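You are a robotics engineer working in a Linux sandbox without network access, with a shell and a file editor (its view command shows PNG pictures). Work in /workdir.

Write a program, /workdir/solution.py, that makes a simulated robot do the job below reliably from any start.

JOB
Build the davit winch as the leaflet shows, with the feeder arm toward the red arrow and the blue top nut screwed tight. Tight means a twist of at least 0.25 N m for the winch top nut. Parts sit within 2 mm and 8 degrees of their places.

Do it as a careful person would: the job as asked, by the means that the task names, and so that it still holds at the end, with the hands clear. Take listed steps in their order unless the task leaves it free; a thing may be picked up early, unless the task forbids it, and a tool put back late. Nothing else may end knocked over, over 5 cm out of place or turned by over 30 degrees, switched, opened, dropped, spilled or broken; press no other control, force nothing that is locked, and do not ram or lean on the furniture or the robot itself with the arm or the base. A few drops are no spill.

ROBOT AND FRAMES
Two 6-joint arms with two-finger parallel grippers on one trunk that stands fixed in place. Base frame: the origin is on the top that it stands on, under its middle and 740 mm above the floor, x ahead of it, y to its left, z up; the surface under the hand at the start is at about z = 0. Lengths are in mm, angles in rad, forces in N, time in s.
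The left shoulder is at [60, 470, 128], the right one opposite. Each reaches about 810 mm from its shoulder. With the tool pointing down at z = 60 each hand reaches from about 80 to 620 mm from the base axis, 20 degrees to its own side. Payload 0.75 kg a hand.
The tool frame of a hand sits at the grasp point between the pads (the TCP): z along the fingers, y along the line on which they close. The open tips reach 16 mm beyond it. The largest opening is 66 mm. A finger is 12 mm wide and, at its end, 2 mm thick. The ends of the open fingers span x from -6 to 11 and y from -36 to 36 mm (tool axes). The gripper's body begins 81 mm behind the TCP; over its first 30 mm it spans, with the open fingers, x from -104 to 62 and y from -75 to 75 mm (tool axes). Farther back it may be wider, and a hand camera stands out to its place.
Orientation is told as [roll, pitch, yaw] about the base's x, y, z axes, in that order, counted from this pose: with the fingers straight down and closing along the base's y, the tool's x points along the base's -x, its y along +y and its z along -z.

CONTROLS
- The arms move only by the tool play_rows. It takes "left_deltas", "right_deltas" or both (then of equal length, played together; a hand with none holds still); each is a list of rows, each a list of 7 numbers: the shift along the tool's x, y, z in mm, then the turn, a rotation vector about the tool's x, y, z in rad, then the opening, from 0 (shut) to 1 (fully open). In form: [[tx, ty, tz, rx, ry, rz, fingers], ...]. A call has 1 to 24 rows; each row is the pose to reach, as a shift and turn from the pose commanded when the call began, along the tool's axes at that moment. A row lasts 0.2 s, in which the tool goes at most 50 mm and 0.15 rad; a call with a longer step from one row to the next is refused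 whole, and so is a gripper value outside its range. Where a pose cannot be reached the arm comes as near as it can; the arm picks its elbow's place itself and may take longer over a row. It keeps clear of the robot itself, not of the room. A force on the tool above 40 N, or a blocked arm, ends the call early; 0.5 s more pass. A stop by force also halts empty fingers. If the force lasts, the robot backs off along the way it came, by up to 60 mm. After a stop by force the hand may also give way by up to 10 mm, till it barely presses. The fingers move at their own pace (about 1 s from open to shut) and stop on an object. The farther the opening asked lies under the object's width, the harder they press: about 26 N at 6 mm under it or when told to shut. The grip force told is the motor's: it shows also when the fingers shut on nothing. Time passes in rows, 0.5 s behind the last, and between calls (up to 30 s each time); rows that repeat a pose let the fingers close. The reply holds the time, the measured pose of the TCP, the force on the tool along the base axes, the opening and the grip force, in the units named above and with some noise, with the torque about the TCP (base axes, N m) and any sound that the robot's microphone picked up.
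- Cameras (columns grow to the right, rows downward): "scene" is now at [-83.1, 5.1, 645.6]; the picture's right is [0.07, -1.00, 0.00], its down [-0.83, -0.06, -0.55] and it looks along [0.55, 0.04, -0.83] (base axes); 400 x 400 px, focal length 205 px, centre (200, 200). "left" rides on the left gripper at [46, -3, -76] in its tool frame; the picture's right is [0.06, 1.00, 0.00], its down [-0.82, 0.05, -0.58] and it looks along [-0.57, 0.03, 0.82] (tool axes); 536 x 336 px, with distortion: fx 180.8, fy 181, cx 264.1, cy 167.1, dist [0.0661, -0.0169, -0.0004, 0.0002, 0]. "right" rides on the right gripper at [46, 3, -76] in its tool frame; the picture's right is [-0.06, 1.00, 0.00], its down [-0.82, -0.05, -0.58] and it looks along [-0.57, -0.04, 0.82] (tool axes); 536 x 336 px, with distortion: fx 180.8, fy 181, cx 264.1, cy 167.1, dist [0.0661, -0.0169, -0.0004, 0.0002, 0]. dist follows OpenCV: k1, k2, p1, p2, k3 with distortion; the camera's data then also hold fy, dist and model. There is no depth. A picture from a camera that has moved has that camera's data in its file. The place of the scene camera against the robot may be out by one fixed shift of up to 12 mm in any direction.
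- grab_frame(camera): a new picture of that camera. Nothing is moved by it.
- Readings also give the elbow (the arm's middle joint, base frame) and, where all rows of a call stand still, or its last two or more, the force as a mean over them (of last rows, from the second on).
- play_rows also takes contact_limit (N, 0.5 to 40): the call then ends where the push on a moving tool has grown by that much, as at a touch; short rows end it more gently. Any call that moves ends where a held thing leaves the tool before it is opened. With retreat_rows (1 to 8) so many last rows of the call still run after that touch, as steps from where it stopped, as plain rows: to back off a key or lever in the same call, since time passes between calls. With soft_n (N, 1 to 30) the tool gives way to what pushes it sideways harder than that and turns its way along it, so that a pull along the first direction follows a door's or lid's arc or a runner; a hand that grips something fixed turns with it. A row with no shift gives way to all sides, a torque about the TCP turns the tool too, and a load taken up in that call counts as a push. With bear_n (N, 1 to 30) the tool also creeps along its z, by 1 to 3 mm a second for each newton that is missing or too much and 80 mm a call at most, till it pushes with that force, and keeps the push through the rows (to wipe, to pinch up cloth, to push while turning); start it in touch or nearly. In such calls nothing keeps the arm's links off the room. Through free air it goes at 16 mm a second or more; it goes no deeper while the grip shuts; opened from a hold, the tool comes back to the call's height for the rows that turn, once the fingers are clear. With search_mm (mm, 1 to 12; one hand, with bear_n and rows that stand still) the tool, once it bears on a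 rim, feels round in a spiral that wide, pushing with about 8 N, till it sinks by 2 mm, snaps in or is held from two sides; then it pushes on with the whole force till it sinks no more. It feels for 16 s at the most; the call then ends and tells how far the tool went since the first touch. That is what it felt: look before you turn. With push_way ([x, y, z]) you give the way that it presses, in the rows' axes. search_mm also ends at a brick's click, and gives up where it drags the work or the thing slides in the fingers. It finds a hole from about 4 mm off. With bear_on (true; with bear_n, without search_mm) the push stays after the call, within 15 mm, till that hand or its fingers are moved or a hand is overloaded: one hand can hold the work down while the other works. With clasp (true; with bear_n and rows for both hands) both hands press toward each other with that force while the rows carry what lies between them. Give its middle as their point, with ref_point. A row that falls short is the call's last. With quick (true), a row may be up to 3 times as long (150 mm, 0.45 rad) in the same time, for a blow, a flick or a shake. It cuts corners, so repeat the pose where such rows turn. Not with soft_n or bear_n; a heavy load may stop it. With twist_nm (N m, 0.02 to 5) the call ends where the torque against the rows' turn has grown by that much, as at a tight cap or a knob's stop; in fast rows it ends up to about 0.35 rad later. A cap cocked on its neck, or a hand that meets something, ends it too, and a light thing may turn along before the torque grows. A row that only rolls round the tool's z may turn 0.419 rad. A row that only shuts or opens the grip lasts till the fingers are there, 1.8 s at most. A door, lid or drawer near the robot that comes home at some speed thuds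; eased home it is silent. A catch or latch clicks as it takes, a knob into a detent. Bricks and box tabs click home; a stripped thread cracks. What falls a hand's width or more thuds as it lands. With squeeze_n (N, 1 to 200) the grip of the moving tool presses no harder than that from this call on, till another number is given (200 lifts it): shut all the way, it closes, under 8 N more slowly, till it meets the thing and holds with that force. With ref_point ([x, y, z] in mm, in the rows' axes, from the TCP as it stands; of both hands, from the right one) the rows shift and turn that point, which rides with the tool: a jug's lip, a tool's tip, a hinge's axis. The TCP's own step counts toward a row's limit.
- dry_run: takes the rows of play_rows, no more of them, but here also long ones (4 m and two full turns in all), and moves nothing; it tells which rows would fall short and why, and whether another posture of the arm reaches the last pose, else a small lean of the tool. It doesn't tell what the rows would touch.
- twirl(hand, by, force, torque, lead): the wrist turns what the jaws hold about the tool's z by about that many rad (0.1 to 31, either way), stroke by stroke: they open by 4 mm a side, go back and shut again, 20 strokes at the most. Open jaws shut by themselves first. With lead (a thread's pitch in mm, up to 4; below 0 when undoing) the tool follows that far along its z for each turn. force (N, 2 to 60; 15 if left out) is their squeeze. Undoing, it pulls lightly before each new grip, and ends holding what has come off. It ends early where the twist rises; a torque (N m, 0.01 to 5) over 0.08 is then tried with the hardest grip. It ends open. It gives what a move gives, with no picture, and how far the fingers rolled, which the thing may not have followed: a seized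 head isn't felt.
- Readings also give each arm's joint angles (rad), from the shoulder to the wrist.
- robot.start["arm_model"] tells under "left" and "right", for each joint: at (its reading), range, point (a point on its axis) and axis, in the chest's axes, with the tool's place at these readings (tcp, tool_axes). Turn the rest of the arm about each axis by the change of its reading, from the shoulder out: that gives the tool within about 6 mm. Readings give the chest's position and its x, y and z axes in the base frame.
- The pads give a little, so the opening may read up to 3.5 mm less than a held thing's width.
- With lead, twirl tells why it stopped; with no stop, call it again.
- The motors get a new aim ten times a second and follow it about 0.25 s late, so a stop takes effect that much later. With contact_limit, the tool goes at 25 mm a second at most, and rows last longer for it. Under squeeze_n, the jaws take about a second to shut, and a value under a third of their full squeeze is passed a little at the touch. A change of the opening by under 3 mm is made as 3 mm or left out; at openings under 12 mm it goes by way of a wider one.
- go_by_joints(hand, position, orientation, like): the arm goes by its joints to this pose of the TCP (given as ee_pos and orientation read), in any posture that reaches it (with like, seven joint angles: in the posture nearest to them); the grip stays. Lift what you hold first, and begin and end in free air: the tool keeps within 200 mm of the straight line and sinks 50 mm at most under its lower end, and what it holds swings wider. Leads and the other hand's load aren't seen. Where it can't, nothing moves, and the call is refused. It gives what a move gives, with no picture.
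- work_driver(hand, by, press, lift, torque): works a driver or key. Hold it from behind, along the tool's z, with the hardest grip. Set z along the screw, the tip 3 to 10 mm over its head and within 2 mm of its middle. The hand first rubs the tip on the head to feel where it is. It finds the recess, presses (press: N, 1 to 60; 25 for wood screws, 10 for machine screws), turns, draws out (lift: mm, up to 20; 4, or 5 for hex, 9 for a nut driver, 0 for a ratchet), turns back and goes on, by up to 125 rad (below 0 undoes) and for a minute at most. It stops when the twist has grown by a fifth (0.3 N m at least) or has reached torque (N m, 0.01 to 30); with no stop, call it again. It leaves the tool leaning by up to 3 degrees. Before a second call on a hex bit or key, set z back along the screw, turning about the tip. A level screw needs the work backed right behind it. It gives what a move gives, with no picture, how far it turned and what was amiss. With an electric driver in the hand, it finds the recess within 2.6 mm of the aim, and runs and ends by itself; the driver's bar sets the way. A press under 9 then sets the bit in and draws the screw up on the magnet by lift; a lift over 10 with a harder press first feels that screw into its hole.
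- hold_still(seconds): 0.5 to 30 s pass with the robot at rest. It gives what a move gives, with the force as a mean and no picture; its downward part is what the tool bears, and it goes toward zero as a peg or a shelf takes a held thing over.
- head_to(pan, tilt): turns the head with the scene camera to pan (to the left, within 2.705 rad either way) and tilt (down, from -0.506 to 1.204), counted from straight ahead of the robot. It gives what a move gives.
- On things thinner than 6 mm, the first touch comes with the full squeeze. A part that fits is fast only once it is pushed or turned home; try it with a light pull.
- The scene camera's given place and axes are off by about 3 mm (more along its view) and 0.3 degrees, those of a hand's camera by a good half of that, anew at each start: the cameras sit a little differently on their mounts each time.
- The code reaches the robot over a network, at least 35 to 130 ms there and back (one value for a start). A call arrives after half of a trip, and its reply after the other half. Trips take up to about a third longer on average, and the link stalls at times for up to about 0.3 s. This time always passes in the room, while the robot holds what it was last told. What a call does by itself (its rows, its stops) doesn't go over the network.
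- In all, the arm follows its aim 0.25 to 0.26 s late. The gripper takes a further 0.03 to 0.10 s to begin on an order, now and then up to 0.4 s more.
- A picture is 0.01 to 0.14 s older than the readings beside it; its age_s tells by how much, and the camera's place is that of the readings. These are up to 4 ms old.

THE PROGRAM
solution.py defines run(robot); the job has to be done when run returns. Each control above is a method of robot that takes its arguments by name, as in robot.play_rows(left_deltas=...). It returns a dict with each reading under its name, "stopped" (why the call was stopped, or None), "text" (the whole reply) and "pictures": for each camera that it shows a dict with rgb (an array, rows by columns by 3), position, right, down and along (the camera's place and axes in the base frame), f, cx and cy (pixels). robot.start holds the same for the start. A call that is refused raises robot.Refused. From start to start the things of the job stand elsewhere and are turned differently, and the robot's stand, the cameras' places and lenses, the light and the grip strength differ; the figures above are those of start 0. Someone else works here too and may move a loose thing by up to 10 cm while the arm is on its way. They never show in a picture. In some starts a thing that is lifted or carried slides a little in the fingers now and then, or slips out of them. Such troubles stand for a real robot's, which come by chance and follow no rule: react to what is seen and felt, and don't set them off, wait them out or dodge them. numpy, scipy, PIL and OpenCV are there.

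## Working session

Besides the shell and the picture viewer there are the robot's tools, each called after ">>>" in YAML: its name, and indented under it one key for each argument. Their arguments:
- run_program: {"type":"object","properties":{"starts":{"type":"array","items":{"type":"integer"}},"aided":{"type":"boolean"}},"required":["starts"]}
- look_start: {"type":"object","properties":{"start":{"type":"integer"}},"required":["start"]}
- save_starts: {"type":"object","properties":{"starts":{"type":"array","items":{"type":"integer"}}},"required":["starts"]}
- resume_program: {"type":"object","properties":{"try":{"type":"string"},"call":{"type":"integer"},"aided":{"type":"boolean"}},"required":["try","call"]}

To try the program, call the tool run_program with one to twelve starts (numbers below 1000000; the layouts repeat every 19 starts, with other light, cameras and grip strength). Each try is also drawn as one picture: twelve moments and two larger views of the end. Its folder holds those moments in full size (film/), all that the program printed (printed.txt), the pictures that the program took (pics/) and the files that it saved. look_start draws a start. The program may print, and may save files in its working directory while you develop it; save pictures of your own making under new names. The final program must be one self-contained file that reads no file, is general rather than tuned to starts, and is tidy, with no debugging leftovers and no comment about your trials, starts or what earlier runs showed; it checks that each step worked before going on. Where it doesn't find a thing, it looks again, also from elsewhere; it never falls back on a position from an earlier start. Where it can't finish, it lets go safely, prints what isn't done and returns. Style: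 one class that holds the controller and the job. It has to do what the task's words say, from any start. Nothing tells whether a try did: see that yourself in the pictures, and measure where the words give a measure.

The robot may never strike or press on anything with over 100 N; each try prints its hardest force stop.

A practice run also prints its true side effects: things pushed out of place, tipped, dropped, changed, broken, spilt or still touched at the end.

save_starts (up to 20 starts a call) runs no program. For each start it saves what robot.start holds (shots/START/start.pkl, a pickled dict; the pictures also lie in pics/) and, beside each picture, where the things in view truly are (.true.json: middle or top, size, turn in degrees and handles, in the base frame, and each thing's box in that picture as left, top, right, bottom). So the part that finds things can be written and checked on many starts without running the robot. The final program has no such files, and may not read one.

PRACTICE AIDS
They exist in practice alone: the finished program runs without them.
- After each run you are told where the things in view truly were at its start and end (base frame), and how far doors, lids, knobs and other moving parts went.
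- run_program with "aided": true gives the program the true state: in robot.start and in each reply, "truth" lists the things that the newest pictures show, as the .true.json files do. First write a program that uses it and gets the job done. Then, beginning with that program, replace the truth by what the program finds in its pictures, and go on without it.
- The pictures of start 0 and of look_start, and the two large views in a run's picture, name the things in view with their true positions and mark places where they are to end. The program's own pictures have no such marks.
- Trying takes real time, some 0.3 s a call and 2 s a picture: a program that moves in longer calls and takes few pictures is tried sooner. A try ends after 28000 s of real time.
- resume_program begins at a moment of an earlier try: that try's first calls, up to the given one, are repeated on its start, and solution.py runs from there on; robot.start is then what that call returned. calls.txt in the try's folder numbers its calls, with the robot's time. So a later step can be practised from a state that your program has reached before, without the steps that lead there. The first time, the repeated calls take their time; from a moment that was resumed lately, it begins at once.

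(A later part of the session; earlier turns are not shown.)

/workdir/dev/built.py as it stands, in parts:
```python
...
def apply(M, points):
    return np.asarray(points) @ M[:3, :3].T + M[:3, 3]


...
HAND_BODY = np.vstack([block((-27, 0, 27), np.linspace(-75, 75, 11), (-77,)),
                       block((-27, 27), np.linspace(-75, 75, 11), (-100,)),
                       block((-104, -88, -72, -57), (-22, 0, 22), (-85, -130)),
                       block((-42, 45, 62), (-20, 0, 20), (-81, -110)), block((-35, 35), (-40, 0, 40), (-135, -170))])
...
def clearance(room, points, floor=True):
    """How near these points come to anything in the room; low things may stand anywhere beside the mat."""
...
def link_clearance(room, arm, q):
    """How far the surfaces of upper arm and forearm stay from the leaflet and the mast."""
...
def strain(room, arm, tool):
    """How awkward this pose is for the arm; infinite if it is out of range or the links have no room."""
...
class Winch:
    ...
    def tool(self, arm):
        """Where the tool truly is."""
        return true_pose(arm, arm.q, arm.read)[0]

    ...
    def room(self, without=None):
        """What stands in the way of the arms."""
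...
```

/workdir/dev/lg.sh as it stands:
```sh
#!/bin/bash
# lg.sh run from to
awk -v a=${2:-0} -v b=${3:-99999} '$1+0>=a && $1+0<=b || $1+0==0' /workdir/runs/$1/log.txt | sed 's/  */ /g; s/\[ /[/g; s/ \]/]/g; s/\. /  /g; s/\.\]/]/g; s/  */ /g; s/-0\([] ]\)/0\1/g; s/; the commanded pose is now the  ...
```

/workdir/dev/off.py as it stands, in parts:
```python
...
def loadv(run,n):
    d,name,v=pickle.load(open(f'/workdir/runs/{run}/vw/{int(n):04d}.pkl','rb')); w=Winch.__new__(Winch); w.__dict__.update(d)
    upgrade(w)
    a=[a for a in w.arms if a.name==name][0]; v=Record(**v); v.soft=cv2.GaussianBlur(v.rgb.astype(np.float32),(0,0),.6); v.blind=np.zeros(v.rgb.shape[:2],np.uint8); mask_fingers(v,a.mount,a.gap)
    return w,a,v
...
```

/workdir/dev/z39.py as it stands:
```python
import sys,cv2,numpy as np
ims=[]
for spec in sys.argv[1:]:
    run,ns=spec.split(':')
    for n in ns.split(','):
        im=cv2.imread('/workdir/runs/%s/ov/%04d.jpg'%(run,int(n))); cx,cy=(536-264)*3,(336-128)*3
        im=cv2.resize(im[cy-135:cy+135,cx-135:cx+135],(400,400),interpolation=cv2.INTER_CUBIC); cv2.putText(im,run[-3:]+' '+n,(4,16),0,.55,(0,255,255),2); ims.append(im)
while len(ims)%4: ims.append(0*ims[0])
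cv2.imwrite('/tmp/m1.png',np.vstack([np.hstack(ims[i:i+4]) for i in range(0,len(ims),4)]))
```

>>> resume_program:
  try: "045_start152"
  call: 108

```text
start 152: the program ran to its end; ended at 447 s after 262 calls; force stops 0; side effects: none; picture: runs/047_start152/film.png
truly, at the start (base frame, mm): gear axle middle [339.0, -120.0, 25.0], turned 45.0 degrees; large winch gear middle [297.0, -163.0, 14.0], turned 45.0 degrees; small winch gear middle [251.0, -209.0, 14.0], turned 45.0 degrees; gear axle middle [297.0, -78.0, 25.0], turned 45.0 degrees; large winch gear middle [255.0, -120.0, 14.0], turned 45.0 degrees; thrust ring middle [233.0, -28.0, 13.0], turned 45.0 degrees; roller bearing middle [177.0, -85.0, 17.0], turned 45.0 degrees; bearing spacer middle [124.0, -138.0, 14.0], turned 45.0 degrees; roller bearing middle [124.0, -32.0, 17.0], turned 45.0 degrees; winch drum middle [453.0, 240.0, 49.0], turned 45.0 degrees; black tailing jaw middle [544.0, 106.0, 16.0], turned 45.0 degrees; grey tailing jaw middle [619.0, 180.0, 16.0], turned 45.0 degrees; line feeder arm middle [590.0, 300.0, 30.0], turned 45.0 degrees; winch spindle middle [182.0, 30.0, 58.0], turned 45.0 degrees; winch top nut middle [679.0, 240.0, 16.0], turned 45.0 degrees; winch leaflet middle [197.0, 266.0, 133.0], turned 43.0 degrees
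truly, at the end (base frame, mm): gear axle middle [331.0, 49.0, 53.0], turned 33.0 degrees; large winch gear middle [297.0, -163.0, 14.0], turned 45.0 degrees; winch pawl middle [382.0, 49.0, 47.0], turned -135.0 degrees; gear axle middle [383.0, 100.0, 53.0], turned 29.0 degrees; large winch gear middle [255.0, -120.0, 14.0], turned 45.0 degrees; winch pawl middle [332.0, 100.0, 47.0], turned 45.0 degrees; thrust ring middle [233.0, -28.0, 13.0], turned 45.0 degrees; roller bearing middle [177.0, -85.0, 17.0], turned 45.0 degrees; bearing spacer middle [124.0, -138.0, 14.0], turned 45.0 degrees; roller bearing middle [124.0, -32.0, 17.0], turned 45.0 degrees; winch drum middle [453.0, 240.0, 49.0], turned 45.0 degrees; black tailing jaw middle [544.0, 106.0, 16.0], turned 45.0 degrees; grey tailing jaw middle [619.0, 180.0, 16.0], turned 45.0 degrees; line feeder arm middle [590.0, 300.0, 30.0], turned 45.0 degrees; winch spindle middle [182.0, 30.0, 58.0], turned 45.0 degrees; winch top nut middle [679.0, 240.0, 16.0], turned 45.0 degrees
axle: it has slid so that the hand has no room
370 447.1 END wall 570
```

```bash
cd /workdir; cat > dev/sh.sh <<'E'
#!/bin/bash
# short log: lowers joined on a line
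dev/lg.sh $1 $2 $3 | grep -v -E "watch|part 0|nudge|travel|straight|SNAP" | awk '/lower/{printf " |%s>%s %s %s", $4,$6,$7,$8; f=1; next} {if(f)print ""; f=0; print substr($0,1,140)}'
E
chmod +x dev/sh.sh; dev/sh.sh 047_start152
```

```text
 108 0 PLAN axle left cost 0.9 link 27 tilt 20.0 yaw -70.0 -94.6 from [301 -70] to [385 108 36] 2.0s
 118 185 gap 0 -> 6.6 24.9
 124 192 GAUGE turn 0.000 shift [0 0 0]
 |54.2>53.3 [1 0.2] |50.2>51.9 [1.1 0.4] |49.7>45.4 [-2.3 1.1] |47.7>46.5 [-1.6 -0.1] |47.7>48.0 [0.8 0.4] |40.5>41.2 [-0.1 -0.4] |34.0>35.7 [-0.4 -0.3]
 139 206 SLOT
 139 206 TEST none 0
 144 213 GAUGE turn -0.025 shift [0 0 0]
 |54.2>53.4 [1.3 -0.2] |50.2>51.1 [0.8 0] |43.6>42.9 [0.3 -0.3] |35.4>35.0 [0.1 -1.1]
 153 222 SLOT
 153 222 TEST mouth 4
 |43.3>39.1 [-0.5 -0.3]
 162 232 GAUGE turn -0.100 shift [-0.5 0 -0.2]
 |54.2>51.5 [0.3 0] |50.2>50.8 [-0.1 -0.4] |43.3>43.0 [0.1 0]
 169 239 SETBACK axle it has slid so that the hand has no room
 173 244 GAUGE turn -0.075 shift [-0.2 0 -0.1]
 |27.3>25.7 [-1 2] |23.3>25.1 [1.6 -2.1] |22.8>23.3 [0 -0.7] |15.8>16.4 [0.1 -1.2] |8.9>14.9 [1 -2.9] |14.9>9.6 [-0.9 1.5]
 186 256 SLOT
 186 256 TEST mouth -4
 |43.3>43.6 [0 -0.8]
 195 265 GAUGE turn -0.200 shift [-1.6 0 -0.8]
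 |27.3>29.3 [-0.2 1.9] |23.3>22.1 [0 0.5] |14.6>15.6 [0.1 0.5] |8.1>8.1 [0 -0.4]
 204 274 SLOT
 204 274 TEST deep 4
 211 281 GAUGE turn -0.225 shift [-1.6 0 -0.8]
 |27.3>40.4 [1.5 -1.5] |23.3>19.5 [-1.4 2.1]
 216 286 PRESS 34.0
 |20.8>20.0 [1.1 -0.1] |20.8>20.6 [-0.7 0]
 220 289 PRESS 35.0
 |13.1>13.4 [0.1 -0.5] |6.5>6.9 [-0.2 -0.1]
 224 293 SLOT
 226 295 gap 14.3 -> 14.8 0.1
 227 296 RECOVERED False
 227 296 PLAN axle left cost 0.9 link 27 tilt 20.0 yaw -70.0 -94.6 from [302 -70] to [385 108 36] 1.9s
 236 307 gap 0 -> 6.8 25.1
 242 315 GAUGE turn 0.000 shift [-0.2 0 -0.1]
 |54.2>53.7 [0.8 -0.7] |50.2>50.8 [-0.2 -0.4] |43.3>43.5 [0 0.3] |36.0>36.2 [0 -0.1]
 251 324 SLOT
 253 327 gap 14.3 -> 14.8 0.1
 255 328 SEEN axle 0.79/19 [-0.1 0 -0.3] ped 0.93/132 odd 0.5 d [-0.1 0.2 -0.1]
 255 328 PLAN axle right cost 0.9 link 258 tilt 20.0 yaw 70.0 65.4 from [344 -112] to [334 57 36] 1.0s
 265 345 gap 0 -> 6.6 25.1
 271 351 GAUGE turn 0.000 shift [0 0 0]
 |54.2>56.4 [-0.9 1.3] |50.2>50.2 [-0.9 0.8] |49.7>49.3 [-1 -0.1] |41.8>44.7 [0 0.4] |37.2>36.4 [-0.4 -0.6]
 282 362 SLOT
 282 362 TEST none 0
 287 368 GAUGE turn 0.000 shift [-1.1 0 -0.5]
 |54.2>47.9 [-3.3 -4.6] |47.9>47.6 [-0.1 -1.3] |47.7>46.4 [-1.2 -0.3] |47.7>46.5 [-0.5 -0.2] |39.0>40.8 [0.2 0.5] |34.0>36.9 [0.4 1.1]
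 300 380 SLOT
 300 380 TEST mouth -5
 |43.3>37.2 [-0.5 -0.6]
 309 389 GAUGE turn 0.050 shift [-0.4 0 -0.2]
 |54.2>54.0 [-1.1 -0.2] |50.2>49.9 [-0.4 -0.2] |42.4>43.8 [-0.1 -0.1] |36.3>38.6 [0.8 2.2] |34.0>36.2 [0.5 1.2]
 320 400 SLOT
 320 400 TEST mouth 5
 |43.3>38.3 [0 0.3]
 329 409 GAUGE turn 0.000 shift [-1.1 0 -0.5]
 |54.2>54.2 [-0.1 -0.2] |50.2>51.7 [0.5 1.2] |49.7>49.8 [-0.5 0.1] |42.3>42.5 [-0.5 0.1] |35.0>36.4 [0 0.1]
 340 419 SLOT
 340 419 TEST deep -4
 347 427 GAUGE turn 0.050 shift [-0.9 0 -0.4]
 |54.2>53.2 [-1.7 -0.1] |50.2>52.5 [0.4 1.3] |49.7>50.1 [-0.3 0.4] |42.6>43.6 [0.1 -0.5] |36.1>43.1 [0.5 1.1] |35.6>43.0 [0.8 1.8] |43.0>42.9 [0.7 1.8] |42.9>38.5 [0 1.1] |34.0>36.1 [0 0.6]
 366 443 SLOT
 368 446 gap 14.3 -> 14.8 0.0
 370 447 SEEN axle 0.96/23 [-0.1 -0.1 -0.1] ped 0.85/109 odd 0.6 d [0.2 -0.1 0]
 370 447 END wall 570
```

```bash
cd /workdir; dev/lg.sh 047_start152 204 228; cd dev; python3 - <<'E'
from off import *
for n in (213,216,220):
    try: w,a,v=loadv('047_start152',n)
    except Exception as e: print(n,'no'); continue
    print(n,a.q,link_clearance(w.room(),a,a.q+a.errors[:6]),clearance(w.room(a.held),apply(w.tool(a),HAND_BODY)),strain(w.room(),a,w.tool(a)))
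E
python3 z39.py 047_start152:122,124,160,162,193,195,209,211,269,271,345,347
```

```text
 204 274 watch [] dgrip [0 0 0] [0 0 0] off [0 -0.4 -0.9] [-0.5 0.5 0] | ped none 0.91
 204 274 lower 8.1 -> 8.1 [0 -0.4] [-0.5 0.5 0] F [1 0 6]
 204 274 SLOT
 204 274 TEST deep 4
 205 275 nudge z 8.1 miss [0.7 -3.3 -1.2] [0 0 -0.1]
 206 275 watch [] dgrip [0 0 0] [0 0 0] off [0 -0.2 -2.1] [-0.5 0.5 -0.1] | ped none 0.91
 207 277 straight z 66.4 miss [-0.6 -0.3 2.7] [-0.1 -0.3 -0.1] F [-0.5, 1.2, -5.4]
 208 279 travel left [301 -69 153] miss [3.3 0.3 7.7]
 209 279 watch [] dgrip [0 0 0] [0 0 0] off [4.6 -1.4 121.5] [-2.9 -1.5 0.2] | ped none 1.00
 210 281 travel left [301 -69 73] miss [1.5 0.5 -1]
 211 281 watch [] dgrip [0 0 0] [0 0 0] off [2 0.4 32.9] [0 0.2 0.6] | ped none 1.00
 211 281 GAUGE turn -0.225 shift [-1.6 0 -0.8]
 212 283 travel left [302 -69 63] miss [4 0 10.1]
 214 284 watch [] dgrip [0 0 0] [0 0 0] off [1.5 -1.5 31.4] [-1.2 0.4 -0.4] | ped none 1.00
 214 284 lower 27.3 -> 40.4 [1.5 -1.5] [-1.2 0.4 -0.4] F [-11 29 0]
 216 286 watch [] dgrip [0 0 0] [0 0 0] off [-1.4 2.1 10.5] [-0.5 1 -0.3] | ped none 1.00
 216 286 lower 23.3 -> 19.5 [-1.4 2.1] [-0.5 1 -0.3] F [-4 12 6]
 216 286 PRESS 34.0
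 218 288 watch [] dgrip [0 0 0] [0 0 0] off [1.1 -0.1 11] [-0.9 0.6 0.1] | ped none 1.00
 218 288 lower 20.8 -> 20.0 [1.1 -0.1] [-0.9 0.6 0.1] F [-15 36 2]
 220 289 watch [] dgrip [0 0 0] [0 0 0] off [-0.7 0 11.6] [-0.8 1 -0.1] | ped none 1.00
 220 289 lower 20.8 -> 20.6 [-0.7 0] [-0.8 1 -0.1] F [-15 35 0]
 220 289 PRESS 35.0
 222 291 watch [] dgrip [0 0 0] [0 0 0] off [0.1 -0.5 4.4] [-1 0.7 -0.2] | ped none 1.00
 222 291 lower 13.1 -> 13.4 [0.1 -0.5] [-1 0.7 -0.2] F [-3 10 8]
 224 293 watch [] dgrip [0 0 0] [0 0 0] off [-0.2 -0.1 -2.1] [-1.2 0.5 -0.1] | ped none 1.00
 224 293 lower 6.5 -> 6.9 [-0.2 -0.1] [-1.2 0.5 -0.1] F [0 4 10]
 224 293 SLOT
 226 295 gap 14.3 -> 14.8 0.1
 227 296 straight z 67.7 miss [-1.5 -0.8 2.4] [-0.1 0.1 0.1] F [-1.2, 2.6, -5.8]
 227 296 RECOVERED False
 227 296 PLAN axle left cost 0.9 link 27 tilt 20.0 yaw -70.0 -94.6 from [302 -70] to [385 108 36] 1.9s
 228 300 travel left [301 -69 97] miss [-0.7 -0.3 -1.7]
213 no
216 [-1.15  0.9   0.74 -0.03  1.39  0.04] -13.991817327056465 40.0 19.2960917610548
220 [-1.15  0.91  0.73 -0.03  1.4   0.04] -14.855996584886107 40.0 20.440444977732422
```

View /tmp/m1.png

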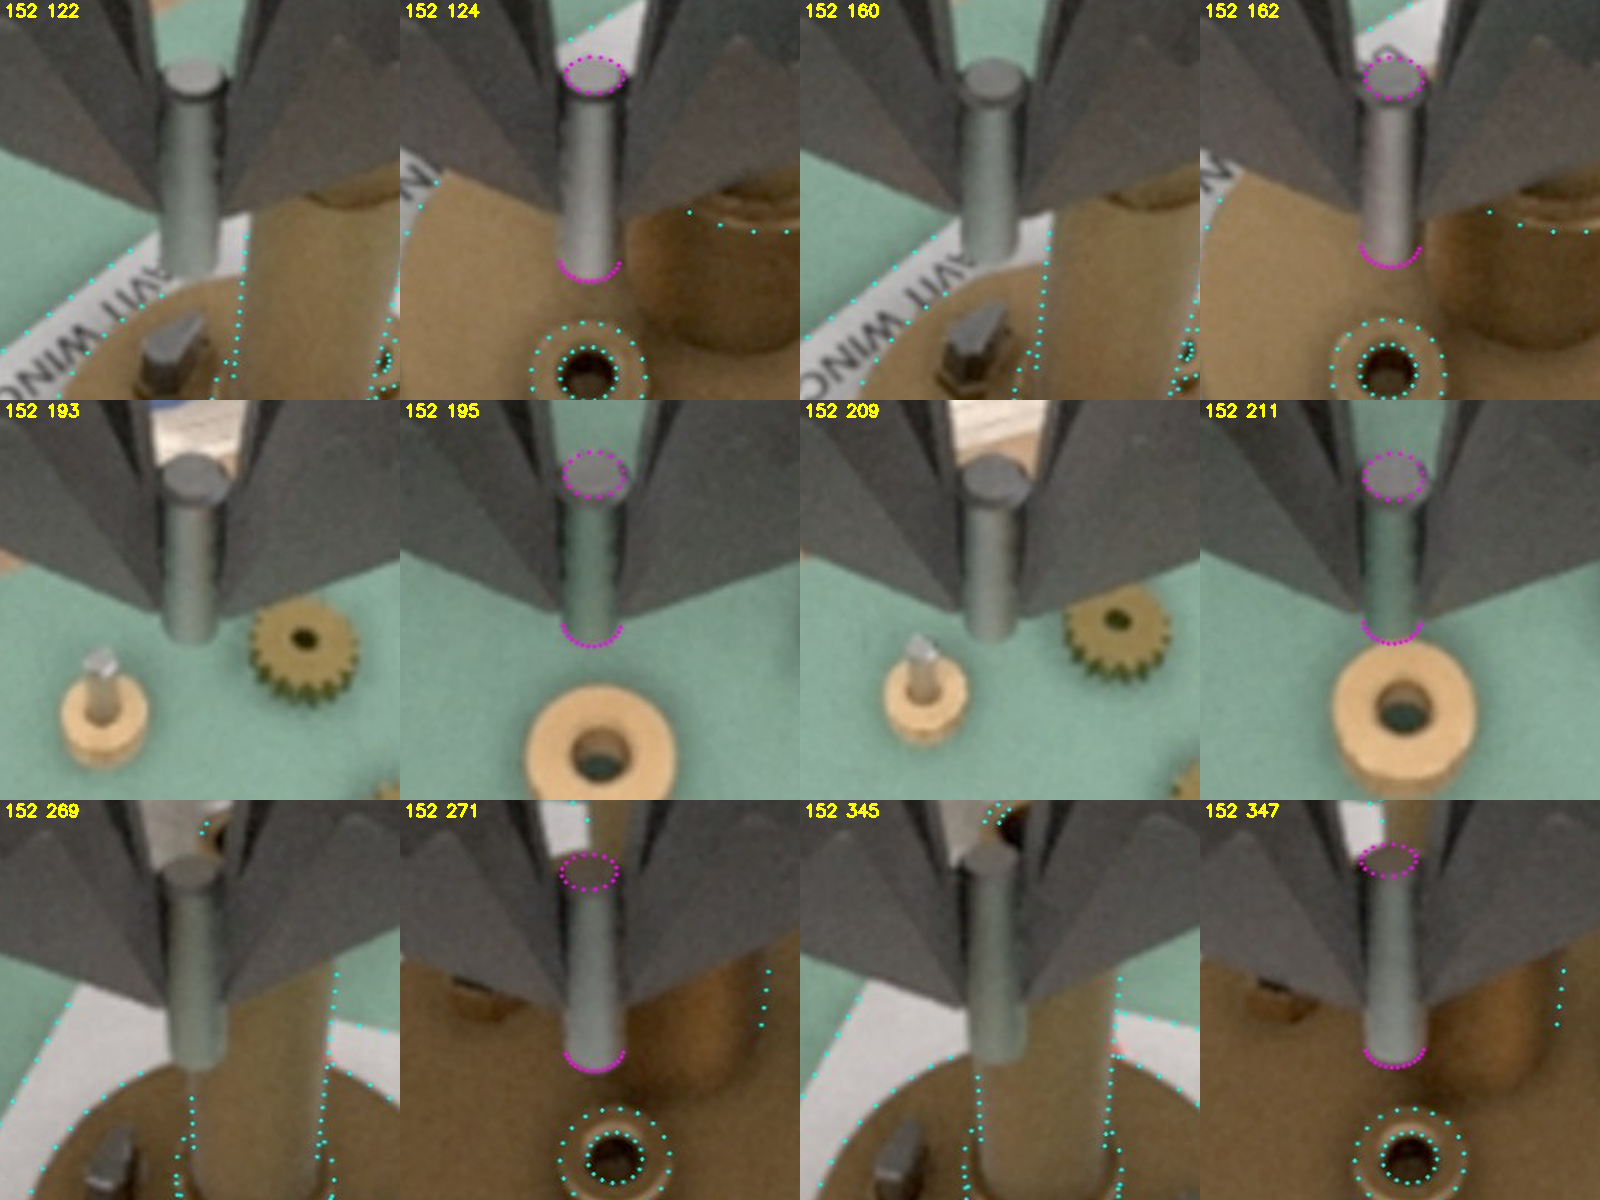

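```bash
cd /workdir; ls; wc -l src/*; cat dev/build.py; cat dev/t20.py
```

```text
dev
pics
runs
shots
solution.py
src
src_019
src_020
src_021
src_030
src_035
src_039
src_040
start0
   146 src/a_geometry.py
   187 src/b_vision.py
   215 src/c_shapes.py
   324 src/d_find.py
   228 src/e_plan.py
   182 src/f_motion.py
   310 src/g_look.py
   431 src/h_job.py
  2023 total
import sys,glob,re
src=''.join(''.join(l for l in open(f) if '#DEV' not in l) for f in sorted(glob.glob('/workdir/src/[a-z]_*.py')))
open('/workdir/dev/built.py','w').write(src)
if 'final' in sys.argv: open('/workdir/solution.py','w').write(src)
else: open('/workdir/solution.py','w').write(src+'\n\nCFG=%r\n'%(sys.argv[1] if len(sys.argv)>1 else '')+open('/workdir/dev/harness.py').read())
# repeated insertions of each axle, with disturbances
def disturb(arm,goal,kind,dx):
    h=w.tool(arm)[:3,0]*(1,1,0); h/=norm(h); log('TEST',kind,dx)
    if kind=='mouth': w.lower(arm,goal,43.3)
    if kind!='none': w.nudge(arm,shifted(w.tool(arm),dx*h),arm.grip[:3,3],False); w.watch(arm); 
    w.rise(arm,30)
tests=OPT.get('tests',[[('none',0),('mouth',4),('mouth',-4),('deep',4)],[('none',0),('mouth',-5),('mouth',5),('deep',-4)]])
_slot=Dev.slot_in
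def slot(s,arm,goal,gates,attempt):
    r=_slot(s,arm,goal,gates,attempt)
    while r and todo:
        disturb(arm,goal,*todo.pop(0))
        for k in range(5):
            r=_slot(s,arm,goal,gates,k)
            if r: break
            s.rise(arm,max(10,70-s.level(arm)))
    return r
Dev.slot_in=slot
for k in (2,3):
    todo=list(tests[k-2]); w.fit(STEPS[k])
```

```bash
cd /workdir; cat src/h_job.py
```

```text
    # ------------------------------------------------------------ handling parts

    def plan(self, part, step):
        """The next leg of the part's way. It ends at the part's seat or, without gates, on the mat for another hold."""
        form, room, seat = part.form, self.room(part), self.pedestal @ step.seat
        here = hold_costs(room, self.arms, form, part.place, 20, 12)
        if not form.standing:
            there = hold_costs(room, self.arms, form, seat, step.gates[0] - seat[2, 3], 5)
            endings = setting_down(form, there, seat, step.gates)
        elif form.standing.holder:
            endings = standing_up(room, self.arms, form, [seat], step.gates)
        else:
            endings = standing_up(room, self.arms, form, map(upright, self.free_spots(room, form)[:4]), ())
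        best = best_leg(form, self.arms, here, endings)
        needs_holder = form.holder or part_points(form)[:, 2].min() < 0
        if best.cost > here.min() + endings.costs.min() + 6 and not needs_holder:
            turns = np.arange(0, TURN, TURN / (8 if form.standing else 4 if form.period > 1 else 1))
            for count, spot in enumerate(self.free_spots(room, form)):
                if count >= 8 and best.cost < math.inf:
                    break
                for turn in turns:
                    place = upright(spot, yaw_of(part.place) + turn)
                    between = hold_costs(room, self.arms, form, place, 20, 12)
                    leg = best_leg(form, self.arms, here, setting_down(form, between, place, ()))
                    leg.cost += best_leg(form, self.arms, between, endings).cost + 5
                    best = min(best, leg, key=lambda option: option.cost)
        best.part = part
        return best

    def free_spots(self, room, form):
        """Places on the mat, well apart, where such a part can be set down; those that suit both hands come first."""
        cells = [cell for cell in self.mat_cells(25, 40) if norm(cell[:2] - MAST[:2]) > 190
                 and clearance(room, cell[None] + 3 * UP, floor=False) > min(39, form.radius + 20)]
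        spots = []
        for cell in sorted(cells, key=lambda cell: sum((norm(cell - arm.shoulder) - 480) ** 2 for arm in self.arms)):
            if all(norm(cell - spot) > 60 for spot in spots):
                spots.append(cell)
        return spots

    def grasp(self, leg, rise):
        return shifted(grasp_pose(leg.form, leg.part.place, leg.hold, leg.tilt), rise * UP)

    def approach(self, leg):
        """Takes the hand over the part and finds it again. False if it has moved so that a new plan is needed."""
        arm, part, before = leg.arm, leg.part, leg.part.place
        self.use(arm)
        arm.opening = min(66.0, leg.hold.width + 14)
        self.travel(arm, self.grasp(leg, leg.form.height - leg.form.level + 40))
        view = self.look(arm)
        self.sight_pedestal(arm, view)
        if not self.spot_again(arm, view, part, 20):
            raise Setback('it is not where it was')
        change = to_vector(inverse(before) @ part.place)
        return norm(change[:3]) < 10 and abs(change[5]) < 0.35

    def reach_for(self, leg):
        """Brings the open fingers down on either side of the part, looking at it on the way."""
        arm, part = leg.arm, leg.part
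        rises, short = [leg.form.height - leg.form.level + 8, 4, 0], 0
        for count in range(14):
            rise = rises.pop(0)
            moved = self.nudge(arm, self.grasp(leg, rise), PADS)
            self.follow_part(arm, part)
            off = apply(self.tool(arm), PADS) - apply(self.grasp(leg, 0), PADS)
            x, y, z = off @ rot(2, yaw_of(part.place) + leg.hold.yaw)
            short = short + 1 if z > rise + 3.5 else 0
            if not moved or short > 2 or z > rise + 9:
                raise Setback('the fingers are blocked')
            if not rises:
                amiss = max(abs(x) / 1.8, abs(y) / 3, -z / 2.2) > 0.9 + 0.06 * count
                rises = [10, 4, 0] if amiss else [-0.3] if z > 0.7 + 0.3 * count else []
                if not rises:
                    return
        raise Setback('the fingers do not get to it')

    def pick(self, leg):
        arm, part = leg.arm, leg.part
        self.reach_for(leg)
        # The closing fingers centre the part between them and turn it till it lies flush.
        tool = self.tool(arm)
        x, y, _ = tool[:3, 1] @ part.place[:3, :3]
        arm.grip = inverse(tool) @ part.place @ pose(rot(2, math.atan2(-x, y) - leg.hold.yaw))
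        arm.grip[1, 3] = (inverse(self.grasp(leg, 0)) @ part.place)[1, 3]
        arm.taken, arm.illusion = arm.grip, np.eye(4)
        self.set_gap(arm, 0)
        if abs(arm.gap - leg.hold.width + 1.5) > 3.5:
            raise Setback('the fingers missed it')
        arm.held = part
        self.holders += holder_of(part)
        sunk, part.holder = sunk_depth(part.holder), []
        self.straight(arm, shifted(self.tool(arm), (3 * sunk + 15) * UP))
        self.watch(arm, anew=True)
        if leg.rights:
            self.regard_as(arm, leg.form.standing, leg.hold.stands)

    def regard_as(self, arm, form, frame):
        """From now on the held part counts as of this form, whose frame lies so in the former one's."""
        arm.held.form, arm.grip, arm.taken = form, arm.grip @ frame, arm.taken @ frame
        arm.illusion = inverse(frame) @ arm.illusion @ frame

    def carrying(self, arm, goal, level):
        """The tool's pose at which the held part is upright over its goal, with its bottom at this level."""
        return shifted(goal, (level - goal[2, 3]) * UP) @ inverse(arm.grip)

    def level(self, arm):
        return (self.tool(arm) @ arm.grip)[2, 3]

    def astray(self, arm, goal):
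        """How far the held part is from the upright line through its goal."""
        return norm((self.tool(arm) @ arm.grip - goal)[:2, 3])

    def lower(self, arm, goal, level, guided=True):
        """Brings the held part to this level over its goal, and looks at it."""
        body = apply(self.carrying(arm, goal, max(level, goal[2, 3])), HAND_BODY)
        if clearance(self.room(arm.held), body) < 1:
            raise Setback('it has slid so that the hand has no room')
        self.nudge(arm, self.carrying(arm, goal, level), arm.grip[:3, 3], not guided)
        return self.watch(arm, guided)

    def feel(self, arm):
        """Lets the robot feel round for the way down."""
        self.play(arm, [arm.command] * 3, bear_n=5, push_way=list(map(float, -arm.command[2, :3])), search_mm=3)
        self.watch(arm, True)

    def sink(self, arm, goal, level):
        """Lowers a guided part by stages, so that a snag is noticed before the fingers slide. False if it sticks."""
        for aim in [*np.arange(self.level(arm) - 12, level + 6, -24), level]:
            if self.level(arm) > aim + 4:
                self.lower(arm, goal, aim)
            if self.level(arm) > aim + 7:
                self.feel(arm)
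            if self.level(arm) > aim + 7:
                return False
        return True

    def pass_gate(self, arm, goal, gate, guided):
        """Brings the held part past a level from which it is guided. False if it doesn't go in."""
        if guided and not self.sink(arm, goal, gate + 10):
            return False
        for above in (10, 5.5, 2):
            if self.level(arm) > gate + above + 1.5:
                self.lower(arm, goal, gate + above, guided)
        if self.level(arm) > gate - 2:
            if not guided and self.astray(arm, goal) > 4:
                return False
            self.lower(arm, goal, gate - 5)
        if self.level(arm) > gate - 2:
            self.feel(arm)
        return self.level(arm) < gate - 2

    def press_home(self, arm, goal, gates):
        """Lowers the held part onto its seat. False if it sticks, though it is felt round and turned to and fro."""
        seat = goal[2, 3]
        if not gates:
            self.lower(arm, goal, seat + 6, False)
        elif self.level(arm) > seat + 12 and not self.sink(arm, goal, seat + 6):
            return False
        for beyond_seat in (2, 5):
            self.lower(arm, goal, seat - beyond_seat)
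            if self.level(arm) < seat + 1:
                break
        if not gates:
            return self.level(arm) < seat + 8
        if self.level(arm) > seat + 2.5:
            self.feel(arm)
        for turn in (0.06, -0.06, 0.15, -0.15, 0.0):
            if seat + 2.2 < self.level(arm) < gates[-1] - 5:
                self.lower(arm, goal @ pose(rot(2, turn)), seat - 4)
        return self.level(arm) < seat + 2.5 and self.astray(arm, goal) < 5

    def work_in(self, arm, goal, gates, attempt):
        """One attempt to bring the held part to its goal. False if it doesn't go in."""
        top = max([goal[2, 3], *gates])
        if attempt == 0:
            self.travel(arm, self.carrying(arm, goal, top + 25))
        # The picture may have misled or missed a slide: trust by turns the picture and the grip as it was taken.
        if attempt == 3:
            arm.grip, arm.illusion, arm.matched = arm.taken, np.eye(4), 0.0
        self.watch(arm, anew=attempt not in (0, 3))
        return all(self.pass_gate(arm, goal, gate, gate < top) for gate in gates) and self.press_home(arm, goal, gates)

    def slot_in(self, arm, goal, gates, attempt):
        """The same for an axle. A push off its line would swivel it, so it is centred first and not felt round."""
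        seat, gate = goal[2, 3], gates[0]
        self.gauge(arm, goal, gate)
        arm.grip = shifted(arm.grip, (0, 0, 2, -2, 0)[attempt] * self.line_of_sight(arm))
        self.travel(arm, self.carrying(arm, goal, gate + 15))
        self.lower(arm, goal, gate + 9, False)
        for above in (5, 4.5, 4, 3.5):
            self.lower(arm, goal, max(gate + 2.5, min(gate + above, self.level(arm))), False)
            if self.astray(arm, goal) < 1:
                break
        for _ in range(6):
            level = self.level(arm)
            off_line = level > gate - 4 and self.astray(arm, goal) > 1.6
            view = self.lower(arm, goal, level if off_line else max(seat - 2.5, level - 7.5))
            missed = gapes(view, shifted(goal, (gate - seat) * UP))
            if self.level(arm) < seat + 1.2 or missed and self.level(arm) > level - 1 and not off_line:
                break
        if self.level(arm) < seat + 2.5 and self.astray(arm, goal) < 3 and not missed:
            return True
        # Where it stands on the rim, the level tells its distance from the camera, which no picture does.
        if missed or self.level(arm) < gate - 3:
            arm.taken = shifted(arm.taken, np.clip(gate - self.level(arm), -3, 3) * self.line_of_sight(arm))
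        return False

    def line_of_sight(self, arm):
        """The shift toward the camera, in the tool's frame, that raises the held part by about 1 mm."""
        ray = arm.mount[:3, 3] - arm.grip[:3, 3]
        return ray / max(ray @ arm.grip[:3, 2], 0.6 * norm(ray))

    def put(self, arm, goal, gates):
        """Sets the held part down at its goal and lets go of it."""
        part, top = arm.held, max([goal[2, 3], *gates])
        bring = self.slot_in if part.form.slim and gates else self.work_in
        for attempt in range(5):
            if bring(arm, goal, gates, attempt):
                self.relax(arm)
                self.set_gap(arm, arm.gap + (7.5 if gates else 14))
                arm.held, part.place = None, goal
                self.rise(arm, 25)
                return
            self.rise(arm, max(10, top + 25 - self.level(arm)))
        raise Setback('it does not go in')

    def put_back(self, leg):
        """Returns the held part to where it was taken from."""
        arm, part, holder = leg.arm, leg.part, leg.form.holder
        if self.astray(arm, self.pedestal) < 10 and self.level(arm) < POST_TOP + 15:
            self.rise(arm, POST_TOP + 25 - self.level(arm))
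        if part.form is not leg.form:
            self.regard_as(arm, leg.form, inverse(leg.hold.stands))
        self.put(arm, part.place, [part.place[2, 3] + sunk_depth(holder)] if holder else [])
        part.holder = holder
        self.holders = [row for row in self.holders if row not in holder_of(part)]

    # ------------------------------------------------------------ the top nut

    def over_nut(self, yaw, level):
        """The tool's pose on the post's axis, with the fingertips 5 mm over this level."""
        return pose(tool_axes(yaw, 0), self.pedestal[:3, 3] + (level + 20.5) * UP)

    def plan_strokes(self, level):
        """The arm that is to turn the nut, the hand's yaw at which a stroke begins, and a stroke's angle."""
        room, options = self.room(), []
        for arm in self.arms:
            natural = math.atan2(*(self.pedestal[:3, 3] - arm.shoulder)[1::-1])
            turns = np.linspace(2.2, -2.2, 23)
            tools = [self.over_nut(natural + turn, level) for turn in turns]
            free = [strain(room, arm, tool) < math.inf and clearance(room, apply(tool, HAND_BODY)) > 12
                    for tool in tools]
            cost = strain(room, arm, tools[11])
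            options += [(cost - 2 * (turns[i] - turns[j]), arm, natural + turns[i], turns[i] - turns[j])
                        for i in range(23) for j in range(i + 4, 23) if all(free[i:j + 1])]
        if not options:
            raise Setback('no hand can turn it')
        return min(options, key=lambda option: option[0])[1:]

    def roll(self, arm, angle, down, pace, **options):
        """Turns the hand about its own axis while it goes down. False if the robot stopped it."""
        start, count = arm.command, math.ceil(abs(angle) / pace)
        poses = [start @ pose(rot(2, angle * share), down * share * UP) for share in np.arange(1, count + 1) / count]
        size = int(2.9 / pace)
        return all(self.play(arm, poses[first:first + size], **options) for first in range(0, count, size))

    def twist(self, arm):
        """The torque against a clockwise turn of the hand."""
        return -arm.read[:3, 2] @ self.reply[arm.name + '_ft_torque']

    def pull_tight(self, arm, idle):
        """Turns on by small steps. True once the nut bears well over the twist that is asked."""
        twists = []
        for _ in range(12):
            self.play(arm, [arm.command @ pose(rot(2, 0.06))] * 3)
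            twists.append(self.twist(arm) - idle)
            if twists[-1] > THREAD.tight + 0.09:
                return True
        return sorted(twists)[-2] > THREAD.tight + 0.03

    def tighten(self, nut):
        """Screws the nut down in strokes, and pulls it tight."""
        level, idle = nut.place[2, 3], 0.08
        arm, yaw, stroke = self.plan_strokes(level)
        self.use(arm)
        arm.opening = 2 * nut.form.radius + 14
        self.travel(arm, self.over_nut(yaw, level + 25))
        for count in range(int(45 / stroke)):
            for _ in range(4):
                self.sight_pedestal(arm, self.look(arm))
                goal = self.over_nut(yaw, level)
                if norm((self.tool(arm) - goal)[:3, 3]) < 1.3:
                    break
                self.nudge(arm, goal, np.zeros(3))
            self.set_gap(arm, 0)
            if abs(arm.gap - 2 * nut.form.radius + 2.5) > 4:
                raise Setback('the fingers missed it')
            first = arm.q[5]
            ran = self.roll(arm, stroke, THREAD.pitch * stroke / TURN + (count == 0), 0.25, twist_nm=0.15)
            level = max(THREAD.end, level - THREAD.pitch * (arm.q[5] - first) / TURN)
            tight = not (ran and self.twist(arm) < 0.2) and self.pull_tight(arm, idle)
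            self.set_gap(arm, 2 * nut.form.radius + 14)
            if tight:
                self.regain(arm)
                self.rise(arm, 25)
                nut.place = shifted(nut.place, (THREAD.end - nut.place[2, 3]) * UP)
                return
            self.roll(arm, first - arm.q[5], -2, 0.41)
        raise Setback('it does not get tight')

    # ------------------------------------------------------------ the job

    def prepare(self):
        self.find_bench()
        self.calibrate(self.arms[0], 4)
        self.calibrate(self.arms[1], 1)
        self.survey([step.kind for step in STEPS], strays=())

    def look_again(self, around, lost):
        """Sets aside what is known of the lost part and of those near a point, and looks for them anew."""
        doubtful = [part for part in self.loose if part is lost or norm(part.place[:2, 3] - around[:2]) < 60]
        self.loose = [part for part in self.loose if not any(part is one for one in doubtful)]
        self.holders = [row for row in self.holders
                        if norm(row[:2] - around[:2]) > 25 or norm(row[:2] - lost.place[:2, 3]) > 5]
        self.survey([part.kind for part in doubtful], around)

    def let_go(self, arm):
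        if arm.opening == 0:
            self.set_gap(arm, arm.gap + 10)
        arm.held = None
        self.rise(arm, 30)

    def recover(self, leg):
        """Gets the hand free after a setback and finds out where the part is. True if it has come to its seat."""
        arm, part = leg.arm, leg.part
        if self.holds(arm):
            try:
                self.put_back(leg)
                return False
            except Setback:
                if self.holds(arm):
                    raise
        around = (apply(self.tool(arm), PADS) if arm.held else part.place[:3, 3]) * (1, 1, 0)
        if not arm.held:
            self.letdowns.append(Record(form=part.form, place=part.place))
            self.failed_holds.append(self.grasp(leg, 0))
        self.let_go(arm)
        if leg.gates and norm((around - leg.goal[:3, 3])[:2]) < 25 and self.is_seated(arm, part, leg.goal):
            return True
        self.look_again(around, part)
        return False

    def lying_about(self, kind):
        return [part for part in self.loose if part.kind == kind]

    def next_leg(self, step):
        """The best move for any loose part of the step's kind. Where there is none, such a part is sought anew."""
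        legs = []
        for repeat in range(5):
            if legs:
                self.letdowns.append(Record(form=legs[0].form, place=legs[0].part.place))
                self.look_again(legs[0].part.place[:3, 3] * (1, 1, 0), legs[0].part)
            elif repeat:
                self.survey([step.kind], repeat=repeat)
            legs = [self.plan(part, step) for part in self.lying_about(step.kind)]
            if any(leg.cost < math.inf for leg in legs):
                return min(legs, key=lambda leg: leg.cost)
        raise Setback('no hold is found' if legs else 'it is not found')

    def fit(self, step):
        """Brings one part to its seat, beginning anew after a setback."""
        for _ in range(12):
            leg = self.next_leg(step)
            try:
                if not self.approach(leg):
                    continue
                self.pick(leg)
                self.put(leg.arm, leg.goal, leg.gates)
                done = bool(leg.gates) and self.confirm(leg)
            except Setback as setback:
                print(f'{step.kind}: {setback}')
                done = self.recover(leg)
            if done:
                leg.part.place = leg.goal
                self.loose = [part for part in self.loose if part is not leg.part]
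                self.fitted.append(leg.part)
                return
        raise Setback('it could not be fitted')

    def confirm(self, leg):
        """Whether the part, which was felt to go in, shows at its seat or at least lies nowhere else."""
        kind = leg.part.kind
        if self.is_seated(leg.arm, leg.part, leg.goal):
            return True
        count = len(self.lying_about(kind))
        self.look_again(leg.goal[:3, 3] * (1, 1, 0), leg.part)
        if len(self.lying_about(kind)) == count:
            return False
        print(f'{kind}: it went in and lies nowhere else, but the pictures do not confirm that it is seated')
        return True

    def leave(self):
        """Lowers whatever is still held till it rests on something, lets go and takes both hands away."""
        for arm in self.arms:
            try:
                if self.holds(arm):
                    down = shifted(self.tool(arm), (MAT - self.level(arm)) * UP)
                    self.straight(arm, down, learn=False, contact_limit=15)
                if arm.opening == 0:
                    self.let_go(arm)
                if self.leaflet is not None:
                    self.park(arm)
            except Setback as setback:
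                print(f'The {arm.name} hand could not be parked: {setback}')

    def build(self):
        undone = [f'fit the {step.kind}' for step in STEPS] + ['tighten the top nut']
        try:
            self.prepare()
            for step in STEPS:
                self.fit(step)
                undone.pop(0)
            self.tighten(self.fitted[-1])
            print('The winch is built and its top nut is tight.')
        except (Setback, self.robot.Refused) as setback:
            print(f'Stopped ({setback}). Not done: {", ".join(undone)}.')
        self.leave()


def run(robot):
    Winch(robot).build()
```

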